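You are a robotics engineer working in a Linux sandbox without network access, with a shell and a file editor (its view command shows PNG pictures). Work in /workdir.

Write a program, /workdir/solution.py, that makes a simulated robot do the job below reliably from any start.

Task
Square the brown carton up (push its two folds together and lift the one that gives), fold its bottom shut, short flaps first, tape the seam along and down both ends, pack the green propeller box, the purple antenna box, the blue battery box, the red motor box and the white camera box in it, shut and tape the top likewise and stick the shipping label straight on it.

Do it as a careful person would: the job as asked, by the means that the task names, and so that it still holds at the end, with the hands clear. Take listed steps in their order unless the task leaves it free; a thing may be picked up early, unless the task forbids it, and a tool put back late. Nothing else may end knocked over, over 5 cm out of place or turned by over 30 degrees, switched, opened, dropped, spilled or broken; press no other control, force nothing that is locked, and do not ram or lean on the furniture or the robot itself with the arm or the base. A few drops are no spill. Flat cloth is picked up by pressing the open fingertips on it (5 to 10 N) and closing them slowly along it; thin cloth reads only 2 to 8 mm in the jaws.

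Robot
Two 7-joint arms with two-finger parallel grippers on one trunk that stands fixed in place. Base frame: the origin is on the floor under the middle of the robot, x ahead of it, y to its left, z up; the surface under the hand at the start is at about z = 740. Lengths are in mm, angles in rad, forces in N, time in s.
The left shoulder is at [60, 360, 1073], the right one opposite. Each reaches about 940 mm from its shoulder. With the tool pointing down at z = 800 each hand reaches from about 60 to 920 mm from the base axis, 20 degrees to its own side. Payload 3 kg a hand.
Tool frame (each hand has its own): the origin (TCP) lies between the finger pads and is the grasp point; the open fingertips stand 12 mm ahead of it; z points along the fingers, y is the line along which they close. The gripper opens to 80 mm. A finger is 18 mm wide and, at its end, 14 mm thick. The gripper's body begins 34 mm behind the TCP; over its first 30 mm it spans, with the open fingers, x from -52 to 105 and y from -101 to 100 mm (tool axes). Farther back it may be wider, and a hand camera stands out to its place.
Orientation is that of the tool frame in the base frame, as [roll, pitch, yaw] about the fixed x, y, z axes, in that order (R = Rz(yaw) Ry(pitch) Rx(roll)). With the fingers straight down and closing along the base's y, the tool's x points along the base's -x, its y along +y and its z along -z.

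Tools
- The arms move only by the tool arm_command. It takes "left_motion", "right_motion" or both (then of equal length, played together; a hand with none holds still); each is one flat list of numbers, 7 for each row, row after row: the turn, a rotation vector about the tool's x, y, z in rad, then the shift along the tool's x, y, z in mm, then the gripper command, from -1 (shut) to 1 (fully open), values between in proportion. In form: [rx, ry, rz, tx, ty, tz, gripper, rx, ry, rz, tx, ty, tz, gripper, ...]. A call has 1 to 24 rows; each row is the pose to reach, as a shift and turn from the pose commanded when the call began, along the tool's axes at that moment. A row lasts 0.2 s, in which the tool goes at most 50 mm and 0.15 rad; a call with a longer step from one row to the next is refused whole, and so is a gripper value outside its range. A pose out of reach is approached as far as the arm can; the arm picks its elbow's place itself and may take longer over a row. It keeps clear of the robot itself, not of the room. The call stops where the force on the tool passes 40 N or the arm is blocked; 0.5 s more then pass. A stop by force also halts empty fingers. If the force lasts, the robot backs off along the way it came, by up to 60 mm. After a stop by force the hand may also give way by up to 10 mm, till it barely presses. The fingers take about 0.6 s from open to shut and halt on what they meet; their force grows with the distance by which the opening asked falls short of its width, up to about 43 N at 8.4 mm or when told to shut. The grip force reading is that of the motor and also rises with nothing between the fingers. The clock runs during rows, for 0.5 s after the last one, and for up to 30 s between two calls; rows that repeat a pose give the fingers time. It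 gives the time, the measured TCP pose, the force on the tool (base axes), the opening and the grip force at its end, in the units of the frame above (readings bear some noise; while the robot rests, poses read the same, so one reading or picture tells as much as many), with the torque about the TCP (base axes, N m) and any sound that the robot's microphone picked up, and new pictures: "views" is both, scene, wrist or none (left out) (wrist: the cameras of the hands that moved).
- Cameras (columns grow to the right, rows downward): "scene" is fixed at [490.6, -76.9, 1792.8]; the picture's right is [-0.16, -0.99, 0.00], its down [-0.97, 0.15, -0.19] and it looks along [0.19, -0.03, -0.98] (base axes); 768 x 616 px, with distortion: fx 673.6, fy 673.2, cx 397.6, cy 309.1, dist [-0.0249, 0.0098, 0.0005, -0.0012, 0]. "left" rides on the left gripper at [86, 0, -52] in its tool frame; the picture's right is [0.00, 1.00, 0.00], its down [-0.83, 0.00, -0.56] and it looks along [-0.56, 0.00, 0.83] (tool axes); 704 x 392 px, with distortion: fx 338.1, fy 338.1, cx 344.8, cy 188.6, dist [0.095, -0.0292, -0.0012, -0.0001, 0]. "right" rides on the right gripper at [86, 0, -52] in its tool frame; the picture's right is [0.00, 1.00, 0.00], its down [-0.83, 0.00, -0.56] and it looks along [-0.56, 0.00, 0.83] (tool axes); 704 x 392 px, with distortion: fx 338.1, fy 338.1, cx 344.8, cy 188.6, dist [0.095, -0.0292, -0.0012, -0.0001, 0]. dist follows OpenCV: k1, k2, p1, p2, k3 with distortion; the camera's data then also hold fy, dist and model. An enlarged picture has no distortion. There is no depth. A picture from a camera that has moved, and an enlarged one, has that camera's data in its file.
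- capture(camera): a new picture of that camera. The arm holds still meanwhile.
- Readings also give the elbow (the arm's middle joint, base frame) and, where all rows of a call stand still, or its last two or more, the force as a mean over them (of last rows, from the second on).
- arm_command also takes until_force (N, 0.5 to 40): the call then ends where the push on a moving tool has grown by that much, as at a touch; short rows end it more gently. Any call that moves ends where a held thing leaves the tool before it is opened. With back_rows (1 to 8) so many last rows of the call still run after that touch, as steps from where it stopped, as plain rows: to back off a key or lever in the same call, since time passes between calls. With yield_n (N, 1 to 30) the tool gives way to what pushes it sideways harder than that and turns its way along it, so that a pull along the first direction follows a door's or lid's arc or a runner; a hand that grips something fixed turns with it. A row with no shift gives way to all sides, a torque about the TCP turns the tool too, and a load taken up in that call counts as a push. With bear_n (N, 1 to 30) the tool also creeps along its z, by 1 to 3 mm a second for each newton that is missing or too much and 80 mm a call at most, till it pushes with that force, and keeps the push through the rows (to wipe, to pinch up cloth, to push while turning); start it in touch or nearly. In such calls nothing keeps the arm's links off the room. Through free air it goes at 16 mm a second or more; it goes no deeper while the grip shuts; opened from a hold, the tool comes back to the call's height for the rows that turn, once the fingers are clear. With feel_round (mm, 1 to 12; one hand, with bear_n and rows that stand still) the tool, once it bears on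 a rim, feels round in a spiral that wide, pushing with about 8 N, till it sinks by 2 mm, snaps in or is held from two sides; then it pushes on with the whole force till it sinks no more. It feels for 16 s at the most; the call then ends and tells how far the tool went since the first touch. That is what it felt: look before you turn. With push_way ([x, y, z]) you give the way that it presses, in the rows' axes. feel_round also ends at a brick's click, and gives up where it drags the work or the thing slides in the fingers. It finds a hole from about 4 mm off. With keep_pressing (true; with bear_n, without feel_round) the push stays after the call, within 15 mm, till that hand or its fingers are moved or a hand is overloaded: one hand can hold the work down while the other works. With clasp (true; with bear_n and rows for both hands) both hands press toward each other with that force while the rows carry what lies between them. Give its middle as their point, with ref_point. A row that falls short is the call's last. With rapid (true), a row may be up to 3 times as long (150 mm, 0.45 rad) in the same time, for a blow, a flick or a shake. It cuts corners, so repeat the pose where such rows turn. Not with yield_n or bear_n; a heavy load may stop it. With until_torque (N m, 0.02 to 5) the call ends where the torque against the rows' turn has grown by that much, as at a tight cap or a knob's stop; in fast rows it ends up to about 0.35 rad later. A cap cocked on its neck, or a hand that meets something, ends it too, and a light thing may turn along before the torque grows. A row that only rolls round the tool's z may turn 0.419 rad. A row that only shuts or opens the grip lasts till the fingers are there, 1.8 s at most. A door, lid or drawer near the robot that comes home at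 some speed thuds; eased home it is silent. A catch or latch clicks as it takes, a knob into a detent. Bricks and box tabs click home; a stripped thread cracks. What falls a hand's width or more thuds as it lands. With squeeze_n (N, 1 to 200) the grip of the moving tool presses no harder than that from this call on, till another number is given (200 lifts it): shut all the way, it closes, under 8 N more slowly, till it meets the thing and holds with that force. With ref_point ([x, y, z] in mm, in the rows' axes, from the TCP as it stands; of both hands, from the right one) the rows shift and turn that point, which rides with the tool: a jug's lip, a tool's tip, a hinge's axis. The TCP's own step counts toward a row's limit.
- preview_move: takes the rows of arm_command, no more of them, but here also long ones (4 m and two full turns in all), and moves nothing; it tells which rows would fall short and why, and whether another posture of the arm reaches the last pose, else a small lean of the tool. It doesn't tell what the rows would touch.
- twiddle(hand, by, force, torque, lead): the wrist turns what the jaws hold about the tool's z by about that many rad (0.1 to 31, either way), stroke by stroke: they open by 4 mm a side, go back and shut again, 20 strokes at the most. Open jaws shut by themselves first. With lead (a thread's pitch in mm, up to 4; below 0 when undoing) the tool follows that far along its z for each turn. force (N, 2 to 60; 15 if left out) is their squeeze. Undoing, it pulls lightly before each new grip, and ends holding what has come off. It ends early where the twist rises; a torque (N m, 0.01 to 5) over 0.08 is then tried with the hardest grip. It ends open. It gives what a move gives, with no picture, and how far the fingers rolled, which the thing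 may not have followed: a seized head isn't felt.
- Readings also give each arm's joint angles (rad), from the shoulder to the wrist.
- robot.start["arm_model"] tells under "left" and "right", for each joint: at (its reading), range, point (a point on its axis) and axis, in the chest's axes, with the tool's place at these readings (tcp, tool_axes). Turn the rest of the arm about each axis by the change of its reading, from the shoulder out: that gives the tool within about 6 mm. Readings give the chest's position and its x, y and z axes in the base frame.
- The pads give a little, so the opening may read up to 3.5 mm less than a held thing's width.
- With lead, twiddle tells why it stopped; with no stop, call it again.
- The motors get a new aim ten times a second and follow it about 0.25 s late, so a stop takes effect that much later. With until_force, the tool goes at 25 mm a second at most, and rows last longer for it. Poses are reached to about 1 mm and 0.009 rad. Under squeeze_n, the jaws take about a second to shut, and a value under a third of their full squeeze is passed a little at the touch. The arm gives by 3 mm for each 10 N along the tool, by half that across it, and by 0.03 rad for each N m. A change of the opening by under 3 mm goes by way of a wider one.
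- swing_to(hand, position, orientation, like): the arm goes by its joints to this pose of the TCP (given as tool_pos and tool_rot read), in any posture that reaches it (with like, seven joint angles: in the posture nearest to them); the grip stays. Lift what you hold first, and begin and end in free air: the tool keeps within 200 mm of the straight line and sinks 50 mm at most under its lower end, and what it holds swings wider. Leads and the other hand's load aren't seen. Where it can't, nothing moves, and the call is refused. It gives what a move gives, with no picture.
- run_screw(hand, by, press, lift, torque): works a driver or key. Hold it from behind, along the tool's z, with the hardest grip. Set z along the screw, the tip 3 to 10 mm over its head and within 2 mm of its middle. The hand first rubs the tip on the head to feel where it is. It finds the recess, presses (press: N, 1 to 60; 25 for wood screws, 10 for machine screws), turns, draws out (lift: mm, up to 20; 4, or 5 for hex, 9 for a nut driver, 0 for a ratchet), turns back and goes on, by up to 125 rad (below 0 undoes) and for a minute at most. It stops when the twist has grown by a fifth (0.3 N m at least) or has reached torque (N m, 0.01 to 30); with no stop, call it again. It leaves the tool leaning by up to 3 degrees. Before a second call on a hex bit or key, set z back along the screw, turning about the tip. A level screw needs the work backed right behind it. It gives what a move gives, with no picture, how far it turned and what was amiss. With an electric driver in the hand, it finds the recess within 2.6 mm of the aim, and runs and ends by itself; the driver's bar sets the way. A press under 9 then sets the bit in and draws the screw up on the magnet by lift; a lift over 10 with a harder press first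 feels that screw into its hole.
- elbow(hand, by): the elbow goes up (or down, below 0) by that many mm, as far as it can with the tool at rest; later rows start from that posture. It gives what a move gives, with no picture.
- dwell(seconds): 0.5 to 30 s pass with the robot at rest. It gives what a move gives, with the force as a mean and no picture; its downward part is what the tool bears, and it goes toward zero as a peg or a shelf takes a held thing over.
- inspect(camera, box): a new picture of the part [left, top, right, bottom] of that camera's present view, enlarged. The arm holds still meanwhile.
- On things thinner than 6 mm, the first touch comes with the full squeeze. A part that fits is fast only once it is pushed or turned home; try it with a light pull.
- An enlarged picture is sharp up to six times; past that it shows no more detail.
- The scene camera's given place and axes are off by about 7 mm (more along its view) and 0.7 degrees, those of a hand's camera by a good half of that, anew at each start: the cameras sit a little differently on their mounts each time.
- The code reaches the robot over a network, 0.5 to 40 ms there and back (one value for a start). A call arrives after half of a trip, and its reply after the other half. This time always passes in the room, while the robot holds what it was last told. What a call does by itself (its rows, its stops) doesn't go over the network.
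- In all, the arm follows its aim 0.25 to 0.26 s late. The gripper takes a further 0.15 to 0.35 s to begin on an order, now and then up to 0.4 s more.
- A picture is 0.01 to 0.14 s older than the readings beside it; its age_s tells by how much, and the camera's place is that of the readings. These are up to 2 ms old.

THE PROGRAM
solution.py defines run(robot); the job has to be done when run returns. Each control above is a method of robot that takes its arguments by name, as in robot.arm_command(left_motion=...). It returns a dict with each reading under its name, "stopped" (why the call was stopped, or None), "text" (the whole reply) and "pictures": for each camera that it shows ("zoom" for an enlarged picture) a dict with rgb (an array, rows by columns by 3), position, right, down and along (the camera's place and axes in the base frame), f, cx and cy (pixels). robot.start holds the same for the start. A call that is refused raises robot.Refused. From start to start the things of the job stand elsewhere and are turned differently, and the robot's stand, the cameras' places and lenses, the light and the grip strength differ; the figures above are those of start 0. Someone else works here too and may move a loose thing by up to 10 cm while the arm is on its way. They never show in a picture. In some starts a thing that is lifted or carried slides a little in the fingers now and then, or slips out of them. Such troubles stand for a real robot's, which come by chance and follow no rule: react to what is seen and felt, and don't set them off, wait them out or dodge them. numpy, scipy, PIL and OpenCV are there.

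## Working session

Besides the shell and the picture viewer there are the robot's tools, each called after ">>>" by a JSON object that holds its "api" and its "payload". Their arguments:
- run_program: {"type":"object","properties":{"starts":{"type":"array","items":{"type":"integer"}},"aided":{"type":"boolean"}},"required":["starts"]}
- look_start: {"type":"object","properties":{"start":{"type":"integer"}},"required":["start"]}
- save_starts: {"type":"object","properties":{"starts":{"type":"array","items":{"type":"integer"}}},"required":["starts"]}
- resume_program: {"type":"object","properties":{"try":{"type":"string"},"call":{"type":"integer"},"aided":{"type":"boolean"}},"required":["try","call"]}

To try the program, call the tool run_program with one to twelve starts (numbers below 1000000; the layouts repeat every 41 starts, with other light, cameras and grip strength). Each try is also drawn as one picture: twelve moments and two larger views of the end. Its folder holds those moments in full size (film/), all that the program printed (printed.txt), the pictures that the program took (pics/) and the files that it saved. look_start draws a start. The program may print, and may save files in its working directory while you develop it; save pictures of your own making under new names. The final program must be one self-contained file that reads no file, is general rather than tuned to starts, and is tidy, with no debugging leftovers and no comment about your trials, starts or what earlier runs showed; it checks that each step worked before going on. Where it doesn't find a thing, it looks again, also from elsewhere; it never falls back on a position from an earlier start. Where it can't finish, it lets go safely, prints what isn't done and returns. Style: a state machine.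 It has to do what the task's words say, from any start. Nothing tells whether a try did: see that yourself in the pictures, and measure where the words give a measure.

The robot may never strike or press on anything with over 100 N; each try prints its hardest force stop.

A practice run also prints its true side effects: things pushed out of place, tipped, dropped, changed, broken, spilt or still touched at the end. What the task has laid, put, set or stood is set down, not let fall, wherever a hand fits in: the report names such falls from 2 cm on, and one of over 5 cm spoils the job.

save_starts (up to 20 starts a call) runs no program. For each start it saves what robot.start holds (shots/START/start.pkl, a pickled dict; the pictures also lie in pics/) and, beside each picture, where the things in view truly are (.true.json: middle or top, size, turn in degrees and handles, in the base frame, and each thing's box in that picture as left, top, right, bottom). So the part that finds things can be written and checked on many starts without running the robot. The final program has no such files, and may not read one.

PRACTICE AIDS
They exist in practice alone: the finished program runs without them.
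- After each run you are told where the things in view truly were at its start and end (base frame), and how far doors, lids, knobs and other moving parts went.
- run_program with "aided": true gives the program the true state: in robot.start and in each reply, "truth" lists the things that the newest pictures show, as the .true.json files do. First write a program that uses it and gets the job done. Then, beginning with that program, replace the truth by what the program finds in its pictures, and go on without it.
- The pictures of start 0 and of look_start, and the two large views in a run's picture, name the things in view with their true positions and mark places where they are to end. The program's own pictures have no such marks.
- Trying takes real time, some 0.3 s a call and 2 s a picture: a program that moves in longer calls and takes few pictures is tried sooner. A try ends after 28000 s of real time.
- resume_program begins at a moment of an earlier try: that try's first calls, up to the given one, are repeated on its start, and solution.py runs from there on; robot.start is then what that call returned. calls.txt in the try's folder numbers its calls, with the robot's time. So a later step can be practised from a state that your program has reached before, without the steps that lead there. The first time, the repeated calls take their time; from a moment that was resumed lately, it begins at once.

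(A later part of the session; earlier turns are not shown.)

```bash
cd /workdir; cat dev/wrap.py dev/mock.py dev/s.sh dev/lg.sh dev/q.sh dev/build.py; ls dev runs | head -100
```

```text
# ======== development logging (not part of the final program)
import json as _json, time as _time, hashlib as _hl, traceback as _tb, sys as _sys
from numpy import array, float32, float64
_LOG = open('log.txt', 'w')
def _log(*a): print(*a, file=_LOG, flush=True)
def _r(v, n=1): return np.round(np.array(v, float), n).tolist()
class _Robot:
    def __init__(s, robot):
        s._r, s.start, s.Refused, s.n, s.t, s.truth = robot, robot.start, robot.Refused, FIRST_CALL, 0, {}
    def __getattr__(s, name):
        def call(**kw):
            r = getattr(s._r, name)(**kw); s.n += 1; s.t = r.get('time', s.t)
            f = _sys._getframe(1); st = []
            while f and f.f_code.co_name != 'run':
                st.append('%s:%d' % (f.f_code.co_name, f.f_lineno)); f = f.f_back
            st = [x for x in st[::-1] if not x.startswith(('move:', 'go:', '_', '<', 'wrapped'))]
            t = '%d t%.0f %s %s' % (s.n, s.t, name if name != 'arm_command' else '', '>'.join(st))
            if name == 'capture':
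                tr = r.get('truth') or []
                s.truth.update({x['name'].replace('brown carton', 'c'): x for x in tr})
                open('truth.jsonl', 'a').write(_json.dumps([s.n, kw['camera'], tr, s.job_state()]) + '\n')
                t += ' ' + kw['camera']
            else:
                for h in HANDS:
                    if h + '_motion' in kw or kw.get('hand') == h:
                        t += ' | %s %s F%s o%.1f q%s' % (h[0].upper(), _r(r[h + '_tool_pos']), _r(r[h + '_contact_force']), r[h + '_opening'], _r(r[h + '_joint angles'], 2))
                    elif np.linalg.norm(r[h + '_contact_force']) > 3.5: t += ' | (%s F%s)' % (h[0], _r(r[h + '_contact_force'], 0))
                if any(w in r['text'] for w in ('short', 'reach', 'clear of')) or name == 'elbow': t += ' TEXT ' + r['text'][:330].replace('\n', ' ')
                if r.get('stopped'): t += ' STOP ' + r['stopped'][:110]
                if r.get('sound'): t += ' SOUND ' + str(r['sound'])
            _log(t)
            return r
        return call
    def job_state(s):
        j = s.job
        return {'mounts': {h: [m.tolist() for m in v] for h, v in j.eyes.mounts.items()}, 'wood': {h: v.tolist() for h, v in j.eyes.wood.items()},
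                'carton': j.carton and [j.carton.attitude, list(j.carton.place), list(j.carton.flaps), j.carton.skew], 'open': {h: j.arms.opening(h) for h in HANDS}}
def _true_carton(T):
    try:
        v = T['c']; out = 'true y%.0f t%s ' % (v['yaw'], v.get('tilt'))
        w = [np.array(T[k]['centre']) for k in ('c left wall', 'c right wall') if k in T]
        if len(w) == 2: out += 'mid%s ' % _r((w[0] + w[1])[:2] / 2)
        return out + ' '.join('%s=%g' % (''.join(x[0] for x in n.split()[1:]), v['now']) for n, v in sorted(T.items()) if 'now' in v and abs(v['now']) > 3)
    except KeyError: return ''
def _wrap(cls, name, after):
    old = getattr(cls, name)
    def wrapped(self, *a, **k):
        t0 = _time.process_time(); r = old(self, *a, **k); after(self, a, r, _time.process_time() - t0); return r
    setattr(cls, name, wrapped)
def _fc(j, a, r, t):
    _log('     fit', r[0].attitude, _r(r[0].place), _r(r[0].flaps, 0), 'skew %.1f ev %.2f rad %d cpu %.1f' % (r[0].skew, r[1], a[2], t)); j._ev = max(getattr(j, '_ev', 0), r[1])
_wrap(Job, 'fit_carton', _fc)
def _lc(j, a, r, t):
    c = j.carton; _log('   FIT', c.attitude[:3], _r(c.place), *([] if c.attitude == 'flat' else [[int(x) for x in c.flaps], 'sk%.0f' % c.skew]), 'ev %.2f cpu %.0f' % (j._ev, t), _true_carton(j.robot.truth)); j._ev = 0
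_wrap(Job, 'locate_carton', _lc)
def _rec(j, a, r, t):
    n = a[0]; tr = [v for k, v in j.robot.truth.items() if k.startswith({'gun': 'red tape', 'feeder': 'shipping', 'red': 'red motor'}.get(n, n))]
    p = j.table.places.get(n); e = [999]
    if r and tr: e = [*(p.xy - tr[0]['centre'][:2]), wrap(p.yaw - tr[0]['yaw'], 90)]
    _log('     rec' if max(np.abs(e)) < 4 else '   REC', n, r, _r(p or []), 'err', _r(e), 'cpu %.1f' % t, 'true', tr and (tr[0]['centre'], tr[0]['yaw'] + 90 * (n != 'gun'), tr[0].get('tilt')))
_wrap(Job, 'recognise', _rec)
_wrap(Table, 'rearrangement', lambda j, a, r, t: _log('   MOVE', r.name, r.hand, r.lifted, _r(r.pose.point), _r(r.place), 'cpu %.1f' % t))
_wrap(Table, 'choose_squaring_place', lambda j, a, r, t: _log('   PLAN edge', j.edge, 'spot', _r(j.spot), 'sq', _r(r), {k: _r(j.places[k], 0) for k in ('board', 'shirts')}))
_wrap(Eyes, 'trim', lambda j, a, r, t: _log('     MOUNT', a[0], _r(np.degrees(Rotation.from_matrix(j.mounts[a[0]][0]).as_rotvec()), 2), _r(j.mounts[a[0]][1])))
_wrap(Eyes, 'mount', lambda j, a, r, t: _log('     MOUNT0' if r else '   MOUNT0', a[0], r, _r(np.degrees(Rotation.from_matrix(j.mounts[a[0]][0]).as_rotvec()), 2), _r(j.mounts[a[0]][1])))
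def _wrapf(name, fmt):
    old = globals()[name]
    def wrapped(*a, **k):
        r = old(*a, **k); s = fmt(a, r)
        if s: _log('    ' if name == 'sure' else '  ', name, s)
        return r
    globals()[name] = wrapped
_wrapf('sure', lambda a, r: a[0] and '%s e%.2f c%.2f s%.2f' % (_r(a[0].place), a[0].edges, a[0].colour, a[0].seen))
_wrapf('tape_cover', lambda a, r: '%.2f' % r)
_wrapf('area_inside', lambda a, r: r and '%s %d' % (a[1], r))
def _snapshot(j):
    with np.printoptions(threshold=10 ** 9, precision=6, linewidth=10 ** 9):
        return repr({'job': {k: getattr(j, k) for k in ('carton', 'squaring_place', 'route', 'loads', 'clasping', 'todo')}, 'eyes': {'mounts': j.eyes.mounts, 'wood': j.eyes.wood},
                     'table': {k: getattr(j.table, k) for k in ('edge', 'sizes', 'places', 'spot')}, 'arms': {'aim': j.arms.aim}})
class _Stop(BaseException): pass
def _state(name):
    old = getattr(Job, name)
    def wrapped(j):
        if name == STOP_AT[0]:
            STOP_AT[1] -= 1
        open('states.jsonl', 'a').write(_json.dumps([j.robot.n, name, _snapshot(j)]) + '\n')
        if name == STOP_AT[0] and STOP_AT[1] <= 0: raise _Stop
        _log('STATE', name, 'call', j.robot.n, 't %.0f' % j.robot.t)
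        try: return old(j)
        except Exception as e:
            _log('TROUBLE', name, repr(e)); _TR.append(1)
            if len(_TR) > MAX_TROUBLE: print('dev stop:', name, e, 'call', j.robot.n); _log(_tb.format_exc()); raise _Stop
            raise
    setattr(Job, name, wrapped)
_TR = []
for _n in [n for n in vars(Job)][list(vars(Job)).index('survey'):]:
    if callable(vars(Job)[_n]) and not _n.startswith('_'): _state(_n)
def run(robot):
    global SAVED, FIRST_CALL
    if SAVED:
        SAVED = min(SAVED, key=lambda x: sum(np.linalg.norm(eval(x[2])['arms']['aim'][h].point - robot.start[h + '_tool_pos']) for h in HANDS)); FIRST_CALL = SAVED[0]
        for h in HANDS: robot.start.setdefault('pictures', {})[h] = robot.capture(camera=h)['pictures'][h]
        FIRST_CALL += 2
    r = _Robot(robot); j = r.job = Job(r)
    if SAVED:
        d = eval(SAVED[2])
        for k, o in (('job', j), ('eyes', j.eyes), ('table', j.table), ('arms', j.arms)): vars(o).update(d[k])
    try: j.run(*SAVED[1:2])
    except _Stop: pass
    except Exception: _log(_tb.format_exc()); print(_tb.format_exc()[-600:])
    print('end t %.0f calls %d' % (r.t, r.n))
"""dry run with ideal arms and stubbed vision, to catch python errors"""
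import sys; sys.path.insert(0,'/workdir/dev')
from lib import *
import traceback
S=int(sys.argv[1]) if len(sys.argv)>1 else 21
start=pickle.load(open('/workdir/shots/3/start.pkl','rb'))
class R:
    class Refused(Exception): pass
    def __init__(s): s.start=start; s.r=dict(start); s.n=0; s.rows=0
    def arm_command(s,**k):
        r=dict(s.r); r['stopped']=None; s.n+=1
        for h in HANDS:
            if h+'_motion' in k:
                m=np.array(k[h+'_motion']).reshape(-1,7); assert len(m)<=24; s.rows+=len(m)*(h=='left' or 'left_motion' not in k)
                A=Rotation.from_euler('xyz',r[h+'_tool_rot']).as_matrix()
                mm=np.vstack([np.zeros(7),m]); assert np.linalg.norm(np.diff(mm[:,3:6],axis=0),axis=1).max()<=50
                q=Rotation.from_rotvec(mm[:,:3]); assert (q[:-1].inv()*q[1:]).magnitude().max()<=.15
                ps=[Pose(np.array(r[h+'_tool_pos'])+A@x[3:6],A@Rotation.from_rotvec(x[:3]).as_matrix()) for x in m]
                worst=min(reach_left(h,p) for p in ps); st=max(easy_posture(h,p)[1] for p in ps[::3])
                if worst<3 or st>.9:
                    f=sys._getframe(1); nm=[]
                    while f: nm.append('%s:%d'%(f.f_code.co_name,f.f_lineno)); f=f.f_back
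                    print('\n  REACH',h,'%.0f strain %.2f'%(worst,st),'>'.join(x for x in nm[::-1] if not x.startswith(('<','move:','go:'))))
                r[h+'_tool_pos']=list(np.array(r[h+'_tool_pos'])+A@m[-1,3:6]); A=A@Rotation.from_rotvec(m[-1,:3]).as_matrix()
                r[h+'_tool_rot']=list(Rotation.from_matrix(A).as_euler('xyz')); r[h+'_opening']=(m[-1,6]+1)*40
                r[h+'_joint angles']=easy_posture(h,Pose(np.array(r[h+'_tool_pos']),A))[0]
        r['left_contact_force']=[0,6,6]
        f=sys._getframe(1); names=[]
        while f: names.append(f.f_code.co_name); f=f.f_back
        r['right_contact_force']=[0,0,0]
        if 'roll' in names:
            f=sys._getframe(1)
            while f.f_code.co_name!='roll': f=f.f_back
            r['right_contact_force']=list(-f.f_locals['way']*f.f_locals['force'])
        for h in HANDS: r[h+'_elbow']=list(SHOULDERS[h]+300*Z)
        if 'touch' in names: r['stopped']='as was asked'
        if 'grip' in names and 'pick_up' in names:
            f=sys._getframe(1)
            while f.f_code.co_name!='pick_up': f=f.f_back
            r[f.f_locals['hand']+'_opening']=f.f_locals['width']
        s.r=r; return r
    def swing_to(s,**k): print('swing'); raise SystemExit
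    def capture(s,camera):
        p=dict(start['pictures'][camera]); A=Rotation.from_euler('xyz',s.r[camera+'_tool_rot']).as_matrix()
        p['position']=np.array(s.r[camera+'_tool_pos'])+A@CAMERA; p['right'],p['down'],p['along']=(A@CT).T
        return {'pictures':{camera:p}}
exec(open('/workdir/dev/mockset.py').read())
#!/bin/bash
# s.sh run [from call] : summary
for r in $1; do echo "== $r"; awk -v a=${2:-0} '{ if ($1 ~ /^[0-9]+$/) n=$1; if (n>=a) print }' runs/$r/log.txt | grep -v '^    \|^  File\|^Traceback' | awk '$1 !~ /^[0-9]+$/ || $3=="swing_to" || (/STOP/ && !/as was asked/) || /SOUND/' | sed -E 's/, /,/g; s/ q\[[^]]*\]//g; s/\.0([],])/\1/g; s/^STATE ([a-z_]+) call ([0-9]+) t/@\1 \2 t/; s/^ +//' | cut -c1-200 | awk '/^@/ {printf "%s; ",$0; next} {print}'; echo; done
#!/bin/bash
# lg.sh run from to : compact call lines
awk -v a=$2 -v b=$3 '{ if ($1 ~ /^[0-9]+$/) n=$1; if (n>=a && n<=b) print }' runs/$1/log.txt | sed -E 's/ q\[[^]]*\]//g; s/, /,/g; s/  +/ /g' | cut -c1-${4:-220}
#!/bin/bash
# q.sh run from to : positions and joints
awk -v a=$2 -v b=$3 '$1 ~ /^[0-9]+$/ && $1>=a && $1<=b && $3!="capture"' runs/$1/log.txt | sed -E 's/, /,/g; s/ F\[[^]]*\] o[0-9.]+//g; s/(\[[-0-9]+)\.[0-9],([-0-9]+)\.[0-9],([-0-9]+)\.[0-9]\] q/\1,\2,\3] /g; s/ t[0-9]+ +([a-z_]+)[^ ]*/ \1/' | cut -c1-160
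"""build.py [final] [stop=state:n] [max=n] [resume=runs/xxx:call]"""
import sys,glob,json
o=dict(a.split('=') if '=' in a else (a,1) for a in sys.argv[1:])
s=''.join(open(f).read()+('\n' if i else '\n') for i,f in enumerate(sorted(glob.glob('/workdir/src/[1-9]*.py'))))
import re
s=re.sub(r'\n{4,}','\n\n\n',s).rstrip('\n')+'\n'
if 'final' not in o:
    saved=[]; first=0
    if 'resume' in o:
        for one in o['resume'].split(','):
            d,c=one.split(':'); first=int(c)
            if not d.startswith('runs'): d='runs/'+d
            x=[x for x in map(json.loads,open(f'/workdir/{d}/states.jsonl')) if x[0]==first][0 if 'firststate' in o else -1]
            if 'state' in o: x[1]=o['state']
            saved.append(x)
    st=o.get('stop','none:1').split(':')
    s+=f"\nSAVED={saved!r}\nFIRST_CALL={first}\nSTOP_AT=[{st[0]!r},{int(st[1]) if len(st)>1 else 1}]\nMAX_TROUBLE={int(o.get('max',99))}\n"+open('/workdir/dev/wrap.py').read()
open('/workdir/solution.py','w').write(s); compile(s,'solution.py','exec'); print(len(s.splitlines()),'lines')
dev:
E.pkl
base0.py
build.py
cal
cam.py
data.py
e1.py
e10.py
e11.py
e12.py
e13.py
e14.py
e15.py
e16.py
e17.py
e18.py
e19.py
e2.py
e20.py
e21.py
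e22.py
e23.py
e24.py
e25.py
e3.py
e4.py
e5.py
e6.py
e7.py
e8.py
e9.py
ed.py
elb.py
jl.py
k1.py
k10.py
k11.py
k2.py
k3.py
k4.py
k5.py
k6.py
k7.py
k8.py
k9.py
kin.py
lay.pkl
lg.sh
lib.py
m0.png
m1.png
m2.png
m3.png
m4.png
mk.py
mock.py
mockset.py
mont.py
o1.txt
o2.txt
p1.py
p2.py
p3.py
p4.py
p5.py
pic.py
pr.sh
q.sh
rv.py
s.sh
t1.py
t2.py
t3.py
t4.py
tab.py
tp.py
v.png
v2.png
wrap.py

runs:
002_start1
005_start0
006_start0
007_start21
008_start21
009_start21
010_start21
011_start21
012_start21
013_start21
014_start21
015_start21
016_start21
017_start21
018_start21
019_start21
020_start21
021_start21
```

```bash
cd /workdir; cat dev/mockset.py dev/ed.py; bash dev/lg.sh 053_start3 172 190 330; bash dev/q.sh 053_start3 172 190; grep -h TEXT runs/053*/log.txt | sed -E 's/.*TEXT//' | cut -c1-330 | head -20
```

```text
import lib
L=pickle.load(open('/workdir/dev/lay.pkl','rb'))[S]
rb=R(); j=Job(rb)
if len(sys.argv)>2: j.survey()
T=j.table; T.edge=L['edge']
for k in (*T.shapes,*BOXES): T.places[k]=Place(*L[k])
j.carton=Carton('flat',Place(*L['flat'])); T.choose_spot(); j.squaring_place=T.choose_squaring_place()
real=Job.fit_carton; seen=set()
def fc(self,views,c,r):
    if c.attitude not in seen: seen.add(c.attitude); real(self,views,c,r)
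    return c,.9 if c is self.carton else .5
Job.fit_carton=fc; Job.recognise=lambda s,n,v: True
packed=[]
def ai(v,n,p): return 1e4*(n in packed)
lib.area_inside=ai; lib.tape_cover=lambda *a:1; lib.find_large=lambda sh,v,p,*a: Fit(p,(),1,1,1); lib.find_near=lambda sh,v,p,*a: Fit(p,(),1,1,1)
lib.View.colour_at=lambda *a: np.zeros(3)
st='clear'
for i in range(70):
    n,r=rb.n,rb.rows
    if st=='pack' and i and last=='pack' and rb.r['left_opening']<60: packed.append(T.loose_boxes()[0])
    last=st
    try: st=getattr(j,st)()
    except Trouble as e: print('TROUBLE',e); traceback.print_exc(); break
    print(last,rb.n-n,'calls %.0fs'%((rb.rows-r)*.2+(rb.n-n)*.5),end='; ')
    if not st: break
j.let_go(); print(j.todo, rb.n, rb.rows*.2+rb.n*.5)
def sub(p,a,b,cnt=1):
    import glob; p=glob.glob('/workdir/src/'+p+'*')[0] if not p.startswith('dev') else '/workdir/'+p
    s=open(p).read(); assert s.count(a)==cnt or (cnt==0 and a in s),(p,a,s.count(a)); open(p,'w').write(s.replace(a,b))
def between(p,a,b,new):
    import glob; p=glob.glob('/workdir/src/'+p+'*')[0] if not p.startswith('dev') else '/workdir/'+p
    s=open(p).read(); assert s.count(a)==1,(a,s.count(a)); i=s.index(a); j=s.index(b,i+1) if b else len(s); open(p,'w').write(s[:i]+new+s[j:])
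172 t340 capture check_tape:1915>pictures_from:1490>look:740>capture:733 left
173 t340 capture check_tape:1915>pictures_from:1490>look:740>capture:733 right
 fit inverted [496.6,-214.7,26.6] [-34.0,58.0,95.0,77.0] skew 3.5 ev 0.46 rad 0 cpu 1.8
 FIT inv [496.6,-214.7,26.6] [-34,58,95,77] sk4 ev 0.46 cpu 2 true y-154 t90 mid[496.0,-215.0] bbf=90.3 bw=92.6 fbf=90.4 lbf=92.6 lw=87.4 rbf=94.1 rw=87.4
 tape_cover 0.90
 tape_cover 1.00
 tape_cover 1.00
 tape_cover 1.00
STATE flip call 173 t 340
174 t344 flip:1932>carry:1619>travel:1486>travel:1211>rise:1187 | L [598.6,-62.5,1111.4] F[0.7,-0.1,0.1] o80.2 | R [391.2,-367.7,1109.0] F[0.0,0.1,0.1] o80.1
175 t348 flip:1932>carry:1619>travel:1486>travel:1215 | L [424.9,-80.9,959.7] F[0.3,0.5,0.9] o60.1 | R [568.4,-350.1,963.9] F[0.2,-0.4,-0.5] o60.2
176 t349 elbow flip:1932>carry:1619>travel:1486>travel:1220 | R [567.1,-350.6,963.6] F[-0.3,0.0,0.8] o60.2 TEXT time: 349.2 left_tool_pos: [425.1,-80.8,959.9] left_tool_rot: [3.14,1.014,2.039] left_contact_force: [0.0,0.6,0.3] left_torque: [0.0,0.01,-0.01] left_opening: 60.1 left_grasp_force: 0.0 left_joint angles: [-0.021,0.222
177 t350 flip:1932>carry:1620>both:1616 | L [441.6,-104.5,851.7] F[-0.1,0.3,0.4] o60.1 | R [549.1,-326.1,850.6] F[0.2,-0.7,-0.3] o60.2
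178 t351 flip:1932>carry:1621>both:1616 | L [446.4,-114.3,850.8] F[-0.2,0.2,-0.6] o60.1 | R [547.1,-313.2,852.0] F[-0.4,0.0,-0.1] o60.2
179 t353 flip:1932>carry:1622>both:1616 | L [455.3,-130.4,852.4] F[-6.6,9.3,2.3] o60.3 | R [538.7,-297.9,852.3] F[3.5,-9.0,-1.3] o59.8
180 t358 flip:1932>carry:1628>both:1616 | L [452.9,-132.0,926.3] F[-4.5,10.9,-0.6] o60.3 | R [531.0,-298.5,927.8] F[5.0,-11.8,-1.2] o59.8 TEXT time: 358.2 left_tool_pos: [452.9,-132.0,926.3] left_tool_rot: [-1.738,-0.81,-2.47] left_contact_force: [-4.5,10.9,-0.6] left_torque: [-0.25,0.12,0.01] left_opening: 60.3 left_grasp_force
181 t359 flip:1932>carry:1628>both:1616 | L [453.4,-131.0,926.7] F[-4.3,9.3,0.2] o59.6 | R [529.6,-298.9,928.8] F[3.5,-9.8,-1.0] o60.2 TEXT time: 358.9 left_tool_pos: [453.4,-131.0,926.7] left_tool_rot: [-1.777,-0.873,-2.445] left_contact_force: [-4.3,9.3,0.2] left_torque: [-0.27,-0.04,0.23] left_opening: 59.6 left_grasp_force: 
TROUBLE flip Trouble('the left hand fell 101 mm short')
182 t360 let_go:1655>unclasp:1638 | L [455.0,-129.2,910.9] F[-0.3,0.7,-0.1] o59.6 | R [535.0,-295.7,912.9] F[0.3,-0.3,-0.7] o60.2 STOP stopped in row 5 (left hand): the force on the tool changed by as much as was asked; the commanded pose now li
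183 t362 let_go:1655>withdraw:1641 | R [543.9,-320.1,928.7] F[-0.9,0.0,-0.3] o60.2
184 t363 let_go:1655>withdraw:1641 | L [442.1,-107.5,922.8] F[0.4,0.3,1.3] o59.6
185 t365 let_go:1655>unload:1648>grip:1180 | R [544.0,-320.9,928.6] F[0.3,-0.2,-0.1] o60.2
186 t366 let_go:1655>unload:1648>grip:1180 | L [441.9,-108.0,922.5] F[-0.2,0.1,-0.2] o59.6
187 t367 let_go:1655>travel:1211>rise:1187 | L [442.0,-107.2,941.8] F[-0.3,-0.2,0.5] o59.6 | R [543.2,-320.3,973.7] F[-0.2,0.4,-0.1] o60.2 TEXT time: 366.6 left_tool_pos: [442.0,-107.2,941.8] left_tool_rot: [-1.77,-0.871,-2.443] left_contact_force: [-0.3,-0.2,0.5] left_torque: [0.01,-0.04,-0.01] left_opening: 59.6 left_grasp_for
STATE assess call 187 t 367
188 t367 assess:1759>locate_carton:1513>pictures_from:1489>travel:1486>travel:1211>rise:1187 | L [442.5,-107.4,947.0] F[0.2,-0.2,-0.5] o59.6 | R [544.0,-321.4,1006.4] F[-0.5,0.1,-0.5] o60.2 TEXT time: 367.4 left_tool_pos: [442.5,-107.4,947.0] left_tool_rot: [-1.768,-0.873,-2.454] left_contact_force: [0.2,-0.2,-0.5] left_torque: 
TROUBLE assess Trouble('the left hand fell 163 mm short')
Traceback (most recent call last):
 File "solution.py",line 2140,in wrapped
 try: return old(j)
 ~~~^^^
 File "solution.py",line 1759,in assess
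 self.locate_carton(others=guesses)
 ~~~~~~~~~~~~~~~~~~^^^^^^^^^^^^^^^^
 File "solution.py",line 2099,in wrapped
 t0 = _time.process_time(); r = old(self,*a,**k); after(self,a,r,_time.process_time() - t0); return r
 ~~~^^^^^^^^^^^^^^^
 File "solution.py",line 1513,in locate_carton
 views = self.pictures_from(**{hand: self.watch_pose(hand,(None,False,True)[attempt]) for hand in HANDS})
 File "solution.py",line 1489,in pictures_from
 self.travel(**poses)
 ~~~~~~~~~~~^^^^^^^^^
 File "solution.py",line 1486,in travel
 self.arms.travel(poses,HIGH if self.carton.attitude == 'inverted' else HIGH - 70)
 ~~~~~~~~~~~~~~~~^^^^^^^^^^^^^^^^^^^^^^^^^^^^^^^^^^^^^^^^^^^^^^^^^^^^^^^^^^^^^^^^^^
 File "solution.py",line 1211,in travel
 self.rise(poses,height)
 ~~~~~~~~~^^^^^^^^^^^^^^^
 File "solution.py",line 1187,in rise
 self.move(paths)
 ~~~~~~~~~^^^^^^^
 File "solution.py",line 1156,in move
 raise Trouble(f'the {hand} hand fell {short:.0f} mm short')
<run_path>.Trouble: the left hand fell 163 mm short

174 flip | L [598,-62,1111] [0.11,0.39,0.54,1.57,0.24,1.13,-1.39] | R [391,-367,1109] [0.26,-0.86,-0.44,2.72,0.11,1.1,-1.33]
175 flip | L [424,-80,959] [-0.02,0.22,0.9,2.27,2.74,0.27,-3.02] | R [568,-350,963] [0.49,0.59,-0.87,1.86,0.97,1.88,-2.73]
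176 elbow flip:1932>carry:1619>travel:1486>travel:1220 | R [567,-350,963] [0.25,0.47,-0.56,1.87,0.85,1.76,-2.66] TEXT time: 349.2 left_tool_pos: [425.1,-80.8,95
177 flip | L [441,-104,851] [0.38,0.49,0.46,2.16,2.81,0.44,-3.18] | R [549,-326,850] [0.25,0.64,-0.5,1.95,0.94,1.61,-2.8]
178 flip | L [446,-114,850] [0.43,0.5,0.43,2.13,2.81,0.43,-3.17] | R [547,-313,852] [0.27,0.62,-0.49,1.97,0.96,1.59,-2.79]
179 flip | L [455,-130,852] [0.5,0.53,0.37,2.06,2.78,0.4,-3.12] | R [538,-297,852] [0.3,0.58,-0.48,2.02,0.97,1.55,-2.78]
180 flip | L [452,-132,926] [-0.37,0.94,1.17,2.26,2.86,0.79,-1.45] | R [531,-298,927] [0.4,0.67,-0.74,2.0,1.23,2.06,-0.31] TEXT time: 358.2 left_tool_pos: [452.
181 flip | L [453,-131,926] [-0.35,0.88,1.15,2.26,2.85,0.77,-1.33] | R [529,-298,928] [0.44,0.65,-0.78,2.02,1.22,2.02,-0.18] TEXT time: 358.9 left_tool_pos: [45
182 let_go | L [455,-129,910] [-0.33,0.9,1.11,2.26,2.83,0.81,-1.33] | R [535,-295,912] [0.42,0.69,-0.75,1.99,1.22,2.02,-0.19] STOP stopped in row 5 (left hand):
183 let_go | R [543,-320,928] [0.37,0.69,-0.76,1.94,1.19,2.06,-0.17]
184 let_go | L [442,-107,922] [-0.41,0.84,1.16,2.35,2.83,0.82,-1.31]
185 let_go | R [544,-320,928] [0.37,0.69,-0.76,1.94,1.19,2.06,-0.17]
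186 let_go | L [441,-108,922] [-0.41,0.84,1.16,2.35,2.83,0.82,-1.31]
187 let_go | L [442,-107,941] [-0.43,0.78,1.2,2.36,2.86,0.8,-1.27] | R [543,-320,973] [0.4,0.59,-0.79,1.96,1.16,2.07,-0.1] TEXT time: 366.6 left_tool_pos: [442.
188 assess | L [442,-107,947] [-0.4,0.7,1.18,2.36,2.85,0.8,-1.18] | R [544,-321,1006] [0.42,0.52,-0.82,1.96,1.15,2.09,-0.05] TEXT time: 367.4 left_tool_pos: [44
 time: 152.4 left_tool_pos: [423.3, 49.4, 1038.4] left_tool_rot: [-3.054, 0.0, -2.62] left_contact_force: [-0.4, 0.4, 0.1] left_torque: [0.01, -0.02, 0.0] left_opening: 79.8 left_grasp_force: 0.2 left_joint angles: [-0.096, -0.29, 0.773, 2.407, 0.305, 0.887, 1.0] left_elbow: [32.7, 300.0, 1395.9] left hand out of reach, approach
 time: 318.1 left_tool_pos: [436.5, 20.2, 962.6] left_tool_rot: [3.136, 1.012, 2.116] left_contact_force: [-0.3, -0.7, 0.0] left_torque: [0.0, 0.02, -0.02] left_opening: 60.0 left_grasp_force: 0.0 left_joint angles: [0.038, -0.063, 0.696, 2.538, 2.473, 0.435, -2.642] left_elbow: [101.5, 306.1, 1392.2] right_tool_pos: [595.6, -23
 time: 345.1 left_tool_pos: [482.6, -58.2, 1003.0] left_tool_rot: [3.136, -0.79, -1.04] left_contact_force: [0.1, -0.4, 1.1] left_torque: [-0.01, -0.01, -0.02] left_opening: 40.5 left_grasp_force: 0.0 left_joint angles: [-1.695, -0.131, 2.566, 2.26, 1.679, 0.173, 1.395] left_elbow: [117.4, 258.2, 1378.1] left hand out of reach, 
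 time: 358.8 left_tool_pos: [495.8, 129.0, 1039.9] left_tool_rot: [-3.127, -1.169, -1.494] left_contact_force: [0.5, 0.5, 0.2] left_torque: [-0.01, 0.02, -0.03] left_opening: 79.9 left_grasp_force: 0.1 left_joint angles: [-1.07, 1.258, 1.616, 2.051, 2.84, -0.572, -1.108] left_elbow: [277.1, 583.0, 1174.9] left hand out of reach,
 time: 360.2 left_tool_pos: [494.2, 135.7, 1045.6] left_tool_rot: [-3.11, -1.18, -1.503] left_contact_force: [-0.1, 0.4, -0.1] left_torque: [-0.02, 0.0, 0.05] left_opening: 79.9 left_grasp_force: 0.0 left_joint angles: [-1.098, 1.264, 1.632, 2.065, 2.841, -0.571, -1.108] left_elbow: [271.8, 588.6, 1174.4] left hand out of reach,
 time: 363.2 left_tool_pos: [492.6, 133.6, 1065.8] left_tool_rot: [-3.112, -1.178, -1.491] left_contact_force: [-0.3, -0.5, -0.4] left_torque: [0.02, 0.01, 0.02] left_opening: 79.9 left_grasp_force: 0.0 left_joint angles: [-1.107, 1.23, 1.67, 2.066, 2.857, -0.574, -1.073] left_elbow: [263.9, 587.7, 1185.0] left hand out of reach
 time: 676.5 left_tool_pos: [441.0, -157.9, 856.6] left_tool_rot: [-3.14, 0.0, -2.625] left_contact_force: [-1.0, 1.5, 17.5] left_torque: [0.29, 0.13, 0.01] left_opening: 80.0 left_grasp_force: 0.0 left_joint angles: [0.51, 0.623, 0.461, 1.84, -0.382, 0.766, 1.693] left_elbow: [254.8, 209.9, 1284.1] right_tool_pos: [549.7, -94.5
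 time: 749.1 left_tool_pos: [793.9, 82.3, 900.7] left_tool_rot: [2.177, 0.0, 1.426] left_contact_force: [0.3, 0.3, 0.1] left_torque: [-0.01, -0.02, 0.03] left_opening: 33.7 left_grasp_force: 0.1 left_joint angles: [0.827, 0.915, -0.567, 1.745, -0.042, -0.333, -0.998] left_elbow: [291.9, 174.4, 1211.0] left hand out of reach, app
 time: 767.8 left_tool_pos: [480.2, -90.5, 1001.4] left_tool_rot: [2.405, 0.0, 2.136] left_contact_force: [0.4, 0.8, 0.8] left_torque: [-0.03, 0.03, -0.01] left_opening: 0.4 left_grasp_force: 42.9 left_joint angles: [1.466, 0.337, -0.517, 1.943, -0.696, 1.005, 0.386] left_elbow: [118.4, 194.3, 1348.6] left hand out of reach, app
 time: 800.8 left_tool_pos: [516.8, -66.7, 896.6] left_tool_rot: [3.14, 0.002, -2.579] left_contact_force: [-0.3, -0.8, -0.3] left_torque: [-0.01, 0.0, -0.01] left_opening: 20.1 left_grasp_force: 0.1 left_joint angles: [1.11, 0.478, -0.382, 1.92, 0.243, 0.789, 1.157] left_elbow: [181.6, 183.3, 1317.6] left hand out of reach, app
 time: 99.5 left_tool_pos: [483.3, 76.9, 1087.2] left_tool_rot: [3.14, 0.281, 1.569] left_contact_force: [0.2, 0.3, 0.0] left_torque: [-0.02, 0.03, 0.0] left_opening: 79.9 left_grasp_force: 0.2 left_joint angles: [0.508, -0.195, 0.016, 2.293, 0.309, 0.923, -1.222] left_elbow: [75.7, 351.5, 1402.7] left hand out of reach, approac
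 time: 172.9 left_tool_pos: [502.8, 77.8, 1052.7] left_tool_rot: [3.133, -1.138, -1.009] left_contact_force: [-0.9, 0.3, 0.2] left_torque: [0.0, -0.01, 0.0] left_opening: 5.4 left_grasp_force: 0.1 left_joint angles: [0.637, -0.204, -0.11, 2.525, 2.082, 0.501, 0.764] left_elbow: [78.6, 356.1, 1398.4] right_tool_pos: [664.8, -181.
 time: 197.9 left_tool_pos: [447.4, -138.4, 931.0] left_tool_rot: [-3.135, 0.0, -2.58] left_contact_force: [-1.5, -1.1, 11.7] left_torque: [0.04, 0.05, 0.02] left_opening: 79.8 left_grasp_force: 0.1 left_joint angles: [0.784, 0.407, 0.136, 1.895, -0.072, 0.838, 1.518] left_elbow: [193.8, 211.7, 1332.9] right_tool_pos: [644.1, -5
 time: 266.4 left_tool_pos: [437.5, 47.5, 1031.0] left_tool_rot: [3.133, -1.136, -1.003] left_contact_force: [-0.1, -0.3, -0.2] left_torque: [-0.01, -0.01, -0.02] left_opening: 50.3 left_grasp_force: 0.0 left_joint angles: [0.745, -0.264, -0.068, 2.62, 2.382, 0.435, 0.553] left_elbow: [62.5, 366.9, 1400.1] right_tool_pos: [642.9
 time: 595.2 left_tool_pos: [449.1, -141.8, 856.7] left_tool_rot: [-3.14, 0.002, -2.611] left_contact_force: [-0.7, 0.4, 13.7] left_torque: [0.13, 0.09, -0.04] left_opening: 79.9 left_grasp_force: 0.0 left_joint angles: [0.328, 0.658, 0.632, 1.864, -0.534, 0.794, 1.777] left_elbow: [277.8, 234.5, 1278.9] right_tool_pos: [556.5, 
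 time: 769.0 left_tool_pos: [578.8, 58.8, 993.4] left_tool_rot: [3.138, 0.438, 1.388] left_contact_force: [-0.3, 0.7, -1.0] left_torque: [-0.01, 0.01, -0.01] left_opening: 80.2 left_grasp_force: 0.0 left_joint angles: [0.127, 0.211, 0.325, 2.066, 0.497, 0.82, -1.646] left_elbow: [195.1, 316.1, 1364.3] right_tool_pos: [420.2, -27
 time: 112.0 left_tool_pos: [485.4, 66.9, 1087.4] left_tool_rot: [-3.14, 0.281, 1.574] left_contact_force: [0.0, 0.4, -0.7] left_torque: [-0.03, 0.01, -0.03] left_opening: 79.4 left_grasp_force: 0.0 left_joint angles: [0.017, -0.197, 0.497, 2.262, 0.419, 0.955, -1.281] left_elbow: [69.8, 322.0, 1397.7] left hand out of reach, ap
 time: 141.7 left_tool_pos: [408.0, 50.7, 1037.5] left_tool_rot: [-3.056, -0.004, -2.616] left_contact_force: [-1.1, -0.4, -1.1] left_torque: [0.01, -0.02, -0.03] left_opening: 79.9 left_grasp_force: 0.0 left_joint angles: [0.283, -0.265, 0.424, 2.45, 0.185, 0.862, 1.108] left_elbow: [38.9, 332.8, 1400.0] left hand out of reach,
 time: 221.5 left_tool_pos: [438.6, -152.8, 931.2] left_tool_rot: [-3.138, 0.0, -2.612] left_contact_force: [-0.6, 0.1, 12.0] left_torque: [0.03, 0.02, 0.04] left_opening: 79.8 left_grasp_force: 0.0 left_joint angles: [0.625, 0.445, 0.339, 1.861, -0.188, 0.862, 1.587] left_elbow: [210.2, 215.8, 1325.2] right_tool_pos: [732.2, -4
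 time: 285.3 left_tool_pos: [439.8, -154.2, 931.2] left_tool_rot: [-3.136, 0.0, -2.597] left_contact_force: [-2.7, -0.5, 11.4] left_torque: [0.02, 0.05, 0.0] left_opening: 79.9 left_grasp_force: 0.2 left_joint angles: [0.778, 0.433, 0.171, 1.855, -0.094, 0.855, 1.538] left_elbow: [197.6, 206.0, 1323.9] right_tool_pos: [732.9, -4
```

```bash
cd /workdir; bash dev/q.sh 053_start10 140 166; bash dev/q.sh 053_start0 160 200; bash dev/s.sh "053_start10" 160 | cut -c1-220 | head -70
```

```text
140 check_tape | L [602,67,1067] [0.55,0.18,-0.17,1.9,0.53,1.06,-1.68] | R [427,-257,1064] [0.3,-0.6,-0.17,2.72,0.4,0.89,-1.42]
143 flip | L [602,66,1109] [0.54,0.15,-0.17,1.83,0.5,1.15,-1.62] | R [427,-255,1110] [0.29,-0.65,-0.15,2.64,0.36,1.01,-1.36]
144 flip | L [434,37,962] [0.58,-0.08,0.13,2.57,2.51,0.43,-2.69] | R [602,-220,963] [0.32,0.54,-0.4,1.74,0.92,1.71,-2.54]
145 flip | L [449,10,850] [0.58,0.28,0.11,2.45,2.7,0.61,-2.97] | R [585,-195,852] [0.35,0.69,-0.36,1.8,1.0,1.56,-2.66]
146 flip | L [457,2,851] [0.58,0.3,0.11,2.41,2.7,0.59,-2.96] | R [579,-185,851] [0.37,0.68,-0.35,1.82,1.0,1.55,-2.65]
147 flip | L [467,-13,851] [0.6,0.34,0.11,2.35,2.7,0.56,-2.96] | R [569,-170,850] [0.39,0.65,-0.34,1.86,1.02,1.51,-2.64]
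148 flip | L [467,-15,926] [0.27,0.2,0.4,2.53,2.85,0.94,-0.48] | R [561,-174,925] [0.45,0.63,-0.52,1.92,1.3,1.87,-0.02]
149 flip | L [467,-14,826] [0.26,0.46,0.36,2.4,2.66,0.83,0.0] | R [560,-175,824] [0.51,0.83,-0.54,1.82,1.24,1.75,0.39]
150 flip | L [467,-13,818] [0.26,0.48,0.36,2.39,2.66,0.85,-0.01] | R [561,-175,818] [0.5,0.84,-0.54,1.81,1.24,1.75,0.39]
151 flip | L [442,29,848] [0.21,0.31,0.37,2.57,2.61,0.88,0.05] | R [585,-218,846] [0.44,0.85,-0.58,1.73,1.19,1.84,0.41]
152 assess | L [443,31,1039] [0.26,-0.27,0.42,2.61,2.34,0.57,0.68] | R [585,-219,1039] [0.51,0.49,-0.68,1.77,1.09,1.96,0.66]
153 assess | L [511,158,1024] [0.01,-0.01,0.06,2.44,1.4,1.27,0.74] | R [513,-349,1023] [0.46,0.12,-0.86,2.31,1.11,1.63,0.65]
156 spread | L [512,158,1038] [0.01,-0.04,0.06,2.44,1.38,1.27,0.78] | R [513,-348,1039] [0.46,0.07,-0.86,2.3,1.09,1.62,0.7]
157 spread | L [484,-46,1001] [0.35,0.11,0.54,2.27,1.66,0.05,1.34] | R [542,-145,1002] [0.79,0.23,-0.64,2.06,0.86,1.4,0.78]
158 spread | L [485,-47,950] [0.42,0.24,0.45,2.17,2.09,0.05,0.86] | R [544,-143,950] [0.76,0.33,-0.61,2.07,0.93,1.35,0.7]
159 spread | L [483,-46,918] [0.5,0.3,0.34,2.15,2.29,0.09,0.64] | R [543,-145,918] [0.74,0.39,-0.58,2.07,0.96,1.32,0.64]
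160 spread | L [439,22,859] [0.5,0.25,0.23,2.39,2.53,0.3,0.33] | R [586,-215,860] [0.59,0.61,-0.58,1.92,0.99,1.4,0.49]
161 spread | L [423,52,973] [0.47,-0.14,0.32,2.59,1.99,0.22,1.01] | R [604,-243,973] [0.57,0.46,-0.66,1.83,0.86,1.57,0.62]
162 spread | L [421,53,1040] [0.51,-0.33,0.29,2.66,1.51,0.24,1.53] | R [603,-245,1039] [0.61,0.37,-0.71,1.79,0.81,1.66,0.71]
163 spread | L [514,157,1022] [0.27,-0.0,-0.2,2.43,1.4,1.26,0.75] | R [514,-349,1023] [0.43,0.12,-0.83,2.31,1.11,1.63,0.65]
166 pack | L [515,157,1040] [0.27,-0.04,-0.2,2.43,1.38,1.26,0.8] | R [514,-348,1040] [0.43,0.07,-0.83,2.31,1.09,1.62,0.7]
162 flip | L [603,50,1109] [0.1,0.18,0.33,1.8,0.42,1.12,-1.57] | R [422,-270,1110] [0.38,-0.7,-0.27,2.66,0.27,1.0,-1.3]
163 flip | L [436,20,962] [0.04,-0.06,0.7,2.54,2.48,0.44,-2.65] | R [596,-239,960] [0.43,0.55,-0.57,1.79,0.98,1.75,-2.58]
164 elbow flip:1932>carry:1619>travel:1486>travel:1220 | R [595,-239,960] [0.29,0.51,-0.4,1.8,0.92,1.7,-2.54] TEXT time: 318.1 left_tool_pos: [436.5,20.2,962.6]
165 flip | L [452,-4,849] [0.09,0.38,0.58,2.39,2.71,0.54,-3.15] | R [580,-214,852] [0.29,0.66,-0.32,1.84,0.98,1.53,-2.66]
166 flip | L [457,-14,852] [0.12,0.39,0.57,2.35,2.74,0.51,-3.17] | R [573,-205,851] [0.3,0.64,-0.31,1.87,0.98,1.51,-2.66]
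167 flip | L [467,-30,853] [0.15,0.42,0.56,2.29,2.75,0.47,-3.17] | R [564,-190,851] [0.32,0.62,-0.3,1.92,1.0,1.47,-2.66]
168 flip | L [468,-29,925] [-0.48,0.51,1.12,2.48,2.85,0.83,-0.87] | R [560,-189,927] [0.41,0.62,-0.52,1.93,1.27,1.88,-0.04]
169 flip | L [467,-29,825] [-0.28,0.74,0.88,2.32,2.7,0.66,-0.42] | R [559,-191,825] [0.48,0.81,-0.53,1.83,1.21,1.74,0.38]
170 flip | L [468,-28,818] [-0.27,0.75,0.86,2.31,2.7,0.67,-0.42] | R [560,-190,820] [0.47,0.82,-0.52,1.83,1.22,1.74,0.37]
171 flip | L [443,14,847] [-0.45,0.6,0.97,2.49,2.66,0.7,-0.34] | R [586,-234,845] [0.39,0.84,-0.55,1.72,1.15,1.83,0.4]
172 assess | L [445,14,1039] [-1.28,0.44,1.97,2.47,2.7,0.26,-0.08] | R [586,-234,1040] [0.46,0.49,-0.65,1.76,1.07,1.97,0.66]
173 assess | L [512,146,1023] [-1.44,0.64,1.65,2.48,0.96,0.71,0.96] | R [511,-364,1022] [0.39,0.13,-0.83,2.29,1.09,1.66,0.64]
176 spread | L [512,145,1039] [-1.49,0.63,1.71,2.48,0.96,0.72,1.0] | R [512,-364,1039] [0.4,0.09,-0.83,2.29,1.07,1.65,0.68]
177 spread | L [482,-59,1002] [-1.2,-0.23,2.04,2.27,1.72,0.29,1.43] | R [538,-158,1001] [0.75,0.2,-0.62,2.09,0.84,1.38,0.78]
178 elbow spread:1939>travel:1486>travel:1220 | L [482,-58,1003] [-1.7,-0.13,2.57,2.26,1.68,0.17,1.4] TEXT time: 345.1 left_tool_pos: [482.6,-58.2,1003.0] left_
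179 spread | L [480,-61,950] [-1.55,-0.3,2.4,2.23,1.96,0.28,1.19] | R [538,-157,951] [0.73,0.29,-0.59,2.11,0.91,1.33,0.69]
180 spread | L [480,-59,919] [-1.55,-0.38,2.38,2.22,2.1,0.36,1.08] | R [538,-158,919] [0.71,0.36,-0.57,2.11,0.95,1.31,0.64]
181 spread | L [439,13,858] [-1.52,-0.36,2.3,2.44,2.37,0.5,0.75] | R [582,-228,859] [0.54,0.59,-0.56,1.94,0.97,1.39,0.49]
182 spread | L [424,43,973] [-1.49,0.16,2.31,2.52,2.09,0.09,0.81] | R [599,-258,973] [0.53,0.43,-0.64,1.86,0.84,1.56,0.62]
183 spread | L [423,43,1039] [-1.04,0.66,2.02,2.49,1.75,-0.43,0.96] | R [598,-259,1038] [0.54,0.34,-0.65,1.82,0.79,1.64,0.71]
184 spread | L [495,129,1039] [-1.07,1.26,1.62,2.05,2.84,-0.57,-1.11] | R [510,-361,1043] [0.38,0.07,-0.8,2.29,1.06,1.64,0.69] TEXT time: 358.8 left_tool_pos: [
185 let_go | R [510,-385,1060] [0.35,0.07,-0.83,2.24,1.03,1.7,0.71]
186 let_go | L [494,135,1045] [-1.1,1.26,1.63,2.06,2.84,-0.57,-1.11] TEXT time: 360.2 left_tool_pos: [494.2,135.7,1045.6] left_tool_rot: [-3.11,-1.18,-1.503] le
187 let_go | R [510,-385,1060] [0.35,0.07,-0.83,2.24,1.03,1.7,0.71]
188 let_go | L [494,135,1045] [-1.1,1.26,1.63,2.06,2.84,-0.57,-1.11]
189 let_go | L [492,133,1065] [-1.11,1.23,1.67,2.07,2.86,-0.57,-1.07] | R [509,-385,1085] [0.35,0.01,-0.82,2.23,1.0,1.7,0.77] TEXT time: 363.2 left_tool_pos: [4
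190 swing_to spread:1939>travel:1486>travel:1214>swing:1231 | L [499,339,1159] [0.05,-0.38,-0.0,2.24,0.0,1.28,-1.0]
191 spread | L [481,-59,1039] [0.32,0.04,0.57,2.31,1.31,0.1,1.71] | R [542,-157,1038] [0.62,0.14,-0.49,2.05,0.79,1.42,0.86]
192 spread | L [480,-58,1000] [0.32,0.14,0.59,2.26,1.62,0.05,1.37] | R [542,-158,1001] [0.69,0.21,-0.56,2.08,0.84,1.38,0.79]
193 spread | L [482,-59,953] [0.39,0.26,0.5,2.15,2.07,0.03,0.86] | R [539,-158,950] [0.67,0.29,-0.53,2.11,0.89,1.31,0.7]
194 spread | L [482,-57,917] [0.49,0.33,0.37,2.12,2.28,0.08,0.64] | R [540,-158,919] [0.65,0.35,-0.51,2.11,0.93,1.29,0.65]
195 spread | L [439,12,857] [0.51,0.27,0.24,2.36,2.53,0.29,0.33] | R [581,-227,859] [0.52,0.58,-0.53,1.95,0.96,1.37,0.49]
196 spread | L [422,42,970] [0.46,-0.12,0.35,2.57,1.99,0.22,1.0] | R [598,-256,972] [0.49,0.42,-0.58,1.87,0.82,1.53,0.63]
197 spread | L [422,43,1040] [0.49,-0.31,0.32,2.64,1.5,0.24,1.54] | R [598,-256,1040] [0.52,0.32,-0.62,1.82,0.78,1.63,0.72]
198 spread | L [510,145,1022] [0.26,-0.01,-0.16,2.44,1.41,1.24,0.76] | R [509,-362,1022] [0.32,0.11,-0.75,2.3,1.08,1.64,0.65]
== 053_start10
FIT upr [512.7,-96.4,31.3] [0,0,-71,-73] sk-1 ev 0.56 cpu 2 true y31 t90 mid[512.5,-95.5] bbf=90.2 btf=-71 bw=92.6 fbf=90.4 ftf=-72.8 lbf=92.6 lw=87.4 rbf=93.5 rw=87.4
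@pack 165 t 324; FIT upr [512.3,-96.3,31.4] [1,0,-72,-71] sk-2 ev 0.56 cpu 2 true y31 t90 mid[512.5,-95.5] bbf=90.2 btf=-71 bw=92.6 fbf=90.4 ftf=-72.8 lbf=92.6 lw=87.4 rbf=90.1 rw=87.4
area_inside red 192
@pack 187 t 366; FIT upr [515.3,-97.4,31] [0,0,-70,96] sk-2 ev 0.56 cpu 2 true y31 t90 mid[514,-97] bbf=90.2 btf=-71 bw=92.6 fbf=90.3 ftf=-72.6 lbf=90.1 lw=87.4 rbf=90 rw=87.4
area_inside green 2912
area_inside red 272
area_inside white 688
@pack 209 t 406; FIT upr [514.7,-97.9,30.8] [0,0,-70,95] sk-2 ev 0.57 cpu 1 true y31 t90 mid[514,-97] bbf=90.2 btf=-71 bw=92.6 fbf=90.3 ftf=-72.8 lbf=90.1 lw=87.4 rbf=90 rw=87.4
area_inside green 3024
area_inside purple 2304
area_inside red 192
area_inside white 976
@pack 229 t 439; FIT upr [514.3,-97.7,30.9] [0,0,-70,93] sk-2 ev 0.55 cpu 2 true y31 t90 mid[514,-97] bbf=90.2 btf=-71 bw=92.6 fbf=90.3 ftf=-72.8 lbf=90.1 lw=87.4 rbf=90 rw=87.4
area_inside green 2992
area_inside purple 384
area_inside blue 2512
area_inside red 384
area_inside white 1104
@pack 249 t 470; FIT upr [517.1,-100,30.5] [0,0,-71,93] sk-2 ev 0.56 cpu 2 true y30 t90 mid[516,-100] bbf=90.2 btf=-71 bw=92.6 fbf=90.3 ftf=-72.6 lbf=90.1 lw=87.4 rbf=89.9 rw=87.4
area_inside green 1600
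area_inside purple 336
area_inside blue 2896
area_inside red 2240
area_inside white 1104
@fold_shorts 253 t 473; FIT upr [515.9,-99.9,30.4] [49,50,-71,-73] sk-2 ev 0.61 cpu 2 true y31 t90 mid[516,-99.5] bbf=90.2 btf=-71 bw=92.6 fbf=90.3 ftf=-72.6 lbf=89.9 ltf=48.5 lw=87.4 rbf=89.9 rtf=49.5 rw=87.4
@fold_longs 263 t 496; @take_gun 286 t 554; @tape 294 t 568; TROUBLE tape Trouble('the roller does not meet the carton')
@fold_longs 341 t 649; FIT upr [498.7,-106.7,34.7] [87,83,47,47] sk-2 ev 0.47 cpu 2 true y34 t90 mid[499,-105.5] bbf=90.1 btf=90.3 bw=92.6 fbf=90 ftf=90.3 lbf=89.8 ltf=90 lw=87.4 rbf=89.9 rtf=90 rw=87.4
@take_gun 356 t 679; @tape 364 t 692; @put_gun 391 t 748; @check_tape 396 t 758; FIT upr [500.1,-106.6,35.3] [98,21,88,90] sk-2 ev 0.46 cpu 2 true y35 t90 mid[500.5,-106] bbf=90 btf=90.2 bw=92.6 fbf=90 ftf=90.3 lbf=89.7 
tape_cover 0.90
tape_cover 1.00
tape_cover 1.00
tape_cover 1.00
@peel 402 t 769; @stick 413 t 789; @rub 425 t 814; FIT upr [499.8,-106.3,35] [84,88,82,47] sk-1 ev 0.50 cpu 2 true y35 t90 mid[499.5,-106] bbf=90 btf=90.2 bw=92.6 fbf=90.1 ftf=90.2 lbf=89.7 ltf=89.9 lw=87.4 rbf=89.7 rtf=
FIT upr [499.8,-106.6,34.9] [98,99,82,47] sk-1 ev 0.49 cpu 2 true y35 t90 mid[499.5,-106] bbf=90 btf=90.2 bw=92.6 fbf=90.1 ftf=90.2 lbf=89.7 ltf=89.9 lw=87.4 rbf=89.7 rtf=89.9 rw=87.4
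```

```bash
cd /workdir; ls runs/053_start10; sed -n 295,320p runs/053_start10/calls.txt | cut -c1-250; grep -h TEXT runs/0*/log.txt | sed -E 's/.*TEXT//' | grep -o 'hand out of reach.*\|hand .*short.*' | sed -E 's/[0-9.]+/N/g' | sort | uniq -c | sort -rn | head; grep -rh "out of reach" runs/*/printed.txt | sed -E 's/[0-9.]+/N/g' | cut -c1-400 | sort | uniq -c | sort -rn | head -8
```

```text
calls.txt
film
film.png
log.txt
pics
printed.txt
solution.py
states.jsonl
truth.jsonl
295 572.6 s arm_command
296 573.9 s arm_command
297 575.2 s arm_command
298 576.3 s arm_command
299 577.5 s arm_command
300 578.6 s arm_command
301 579.7 s arm_command
302 580.8 s arm_command
303 581.9 s arm_command
304 583.0 s arm_command
305 584.7 s arm_command
306 586.5 s arm_command
307 589.4 s arm_command
308 590.5 s arm_command
309 592.2 s arm_command
310 594.1 s arm_command
311 595.2 s arm_command
312 600.6 s arm_command
313 601.3 s arm_command
314 602.6 s arm_command
315 605.7 s arm_command
316 608.4 s arm_command
317 609.6 s arm_command
318 612.1 s arm_command
319 614.4 s arm_command
320 617.1 s arm_command
      4 hand out of reach,
      3 hand out of reach, appr
      3 hand out of reach, 
      2 hand out of reach, a
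      1 hand out of reach, approache
      1 hand out of reach, approach
      1 hand out of reach, app
      1 right hand out of reach, approached as far as the arm can: row N (row N: the arm is stretched; short by N mm and N rad)
```

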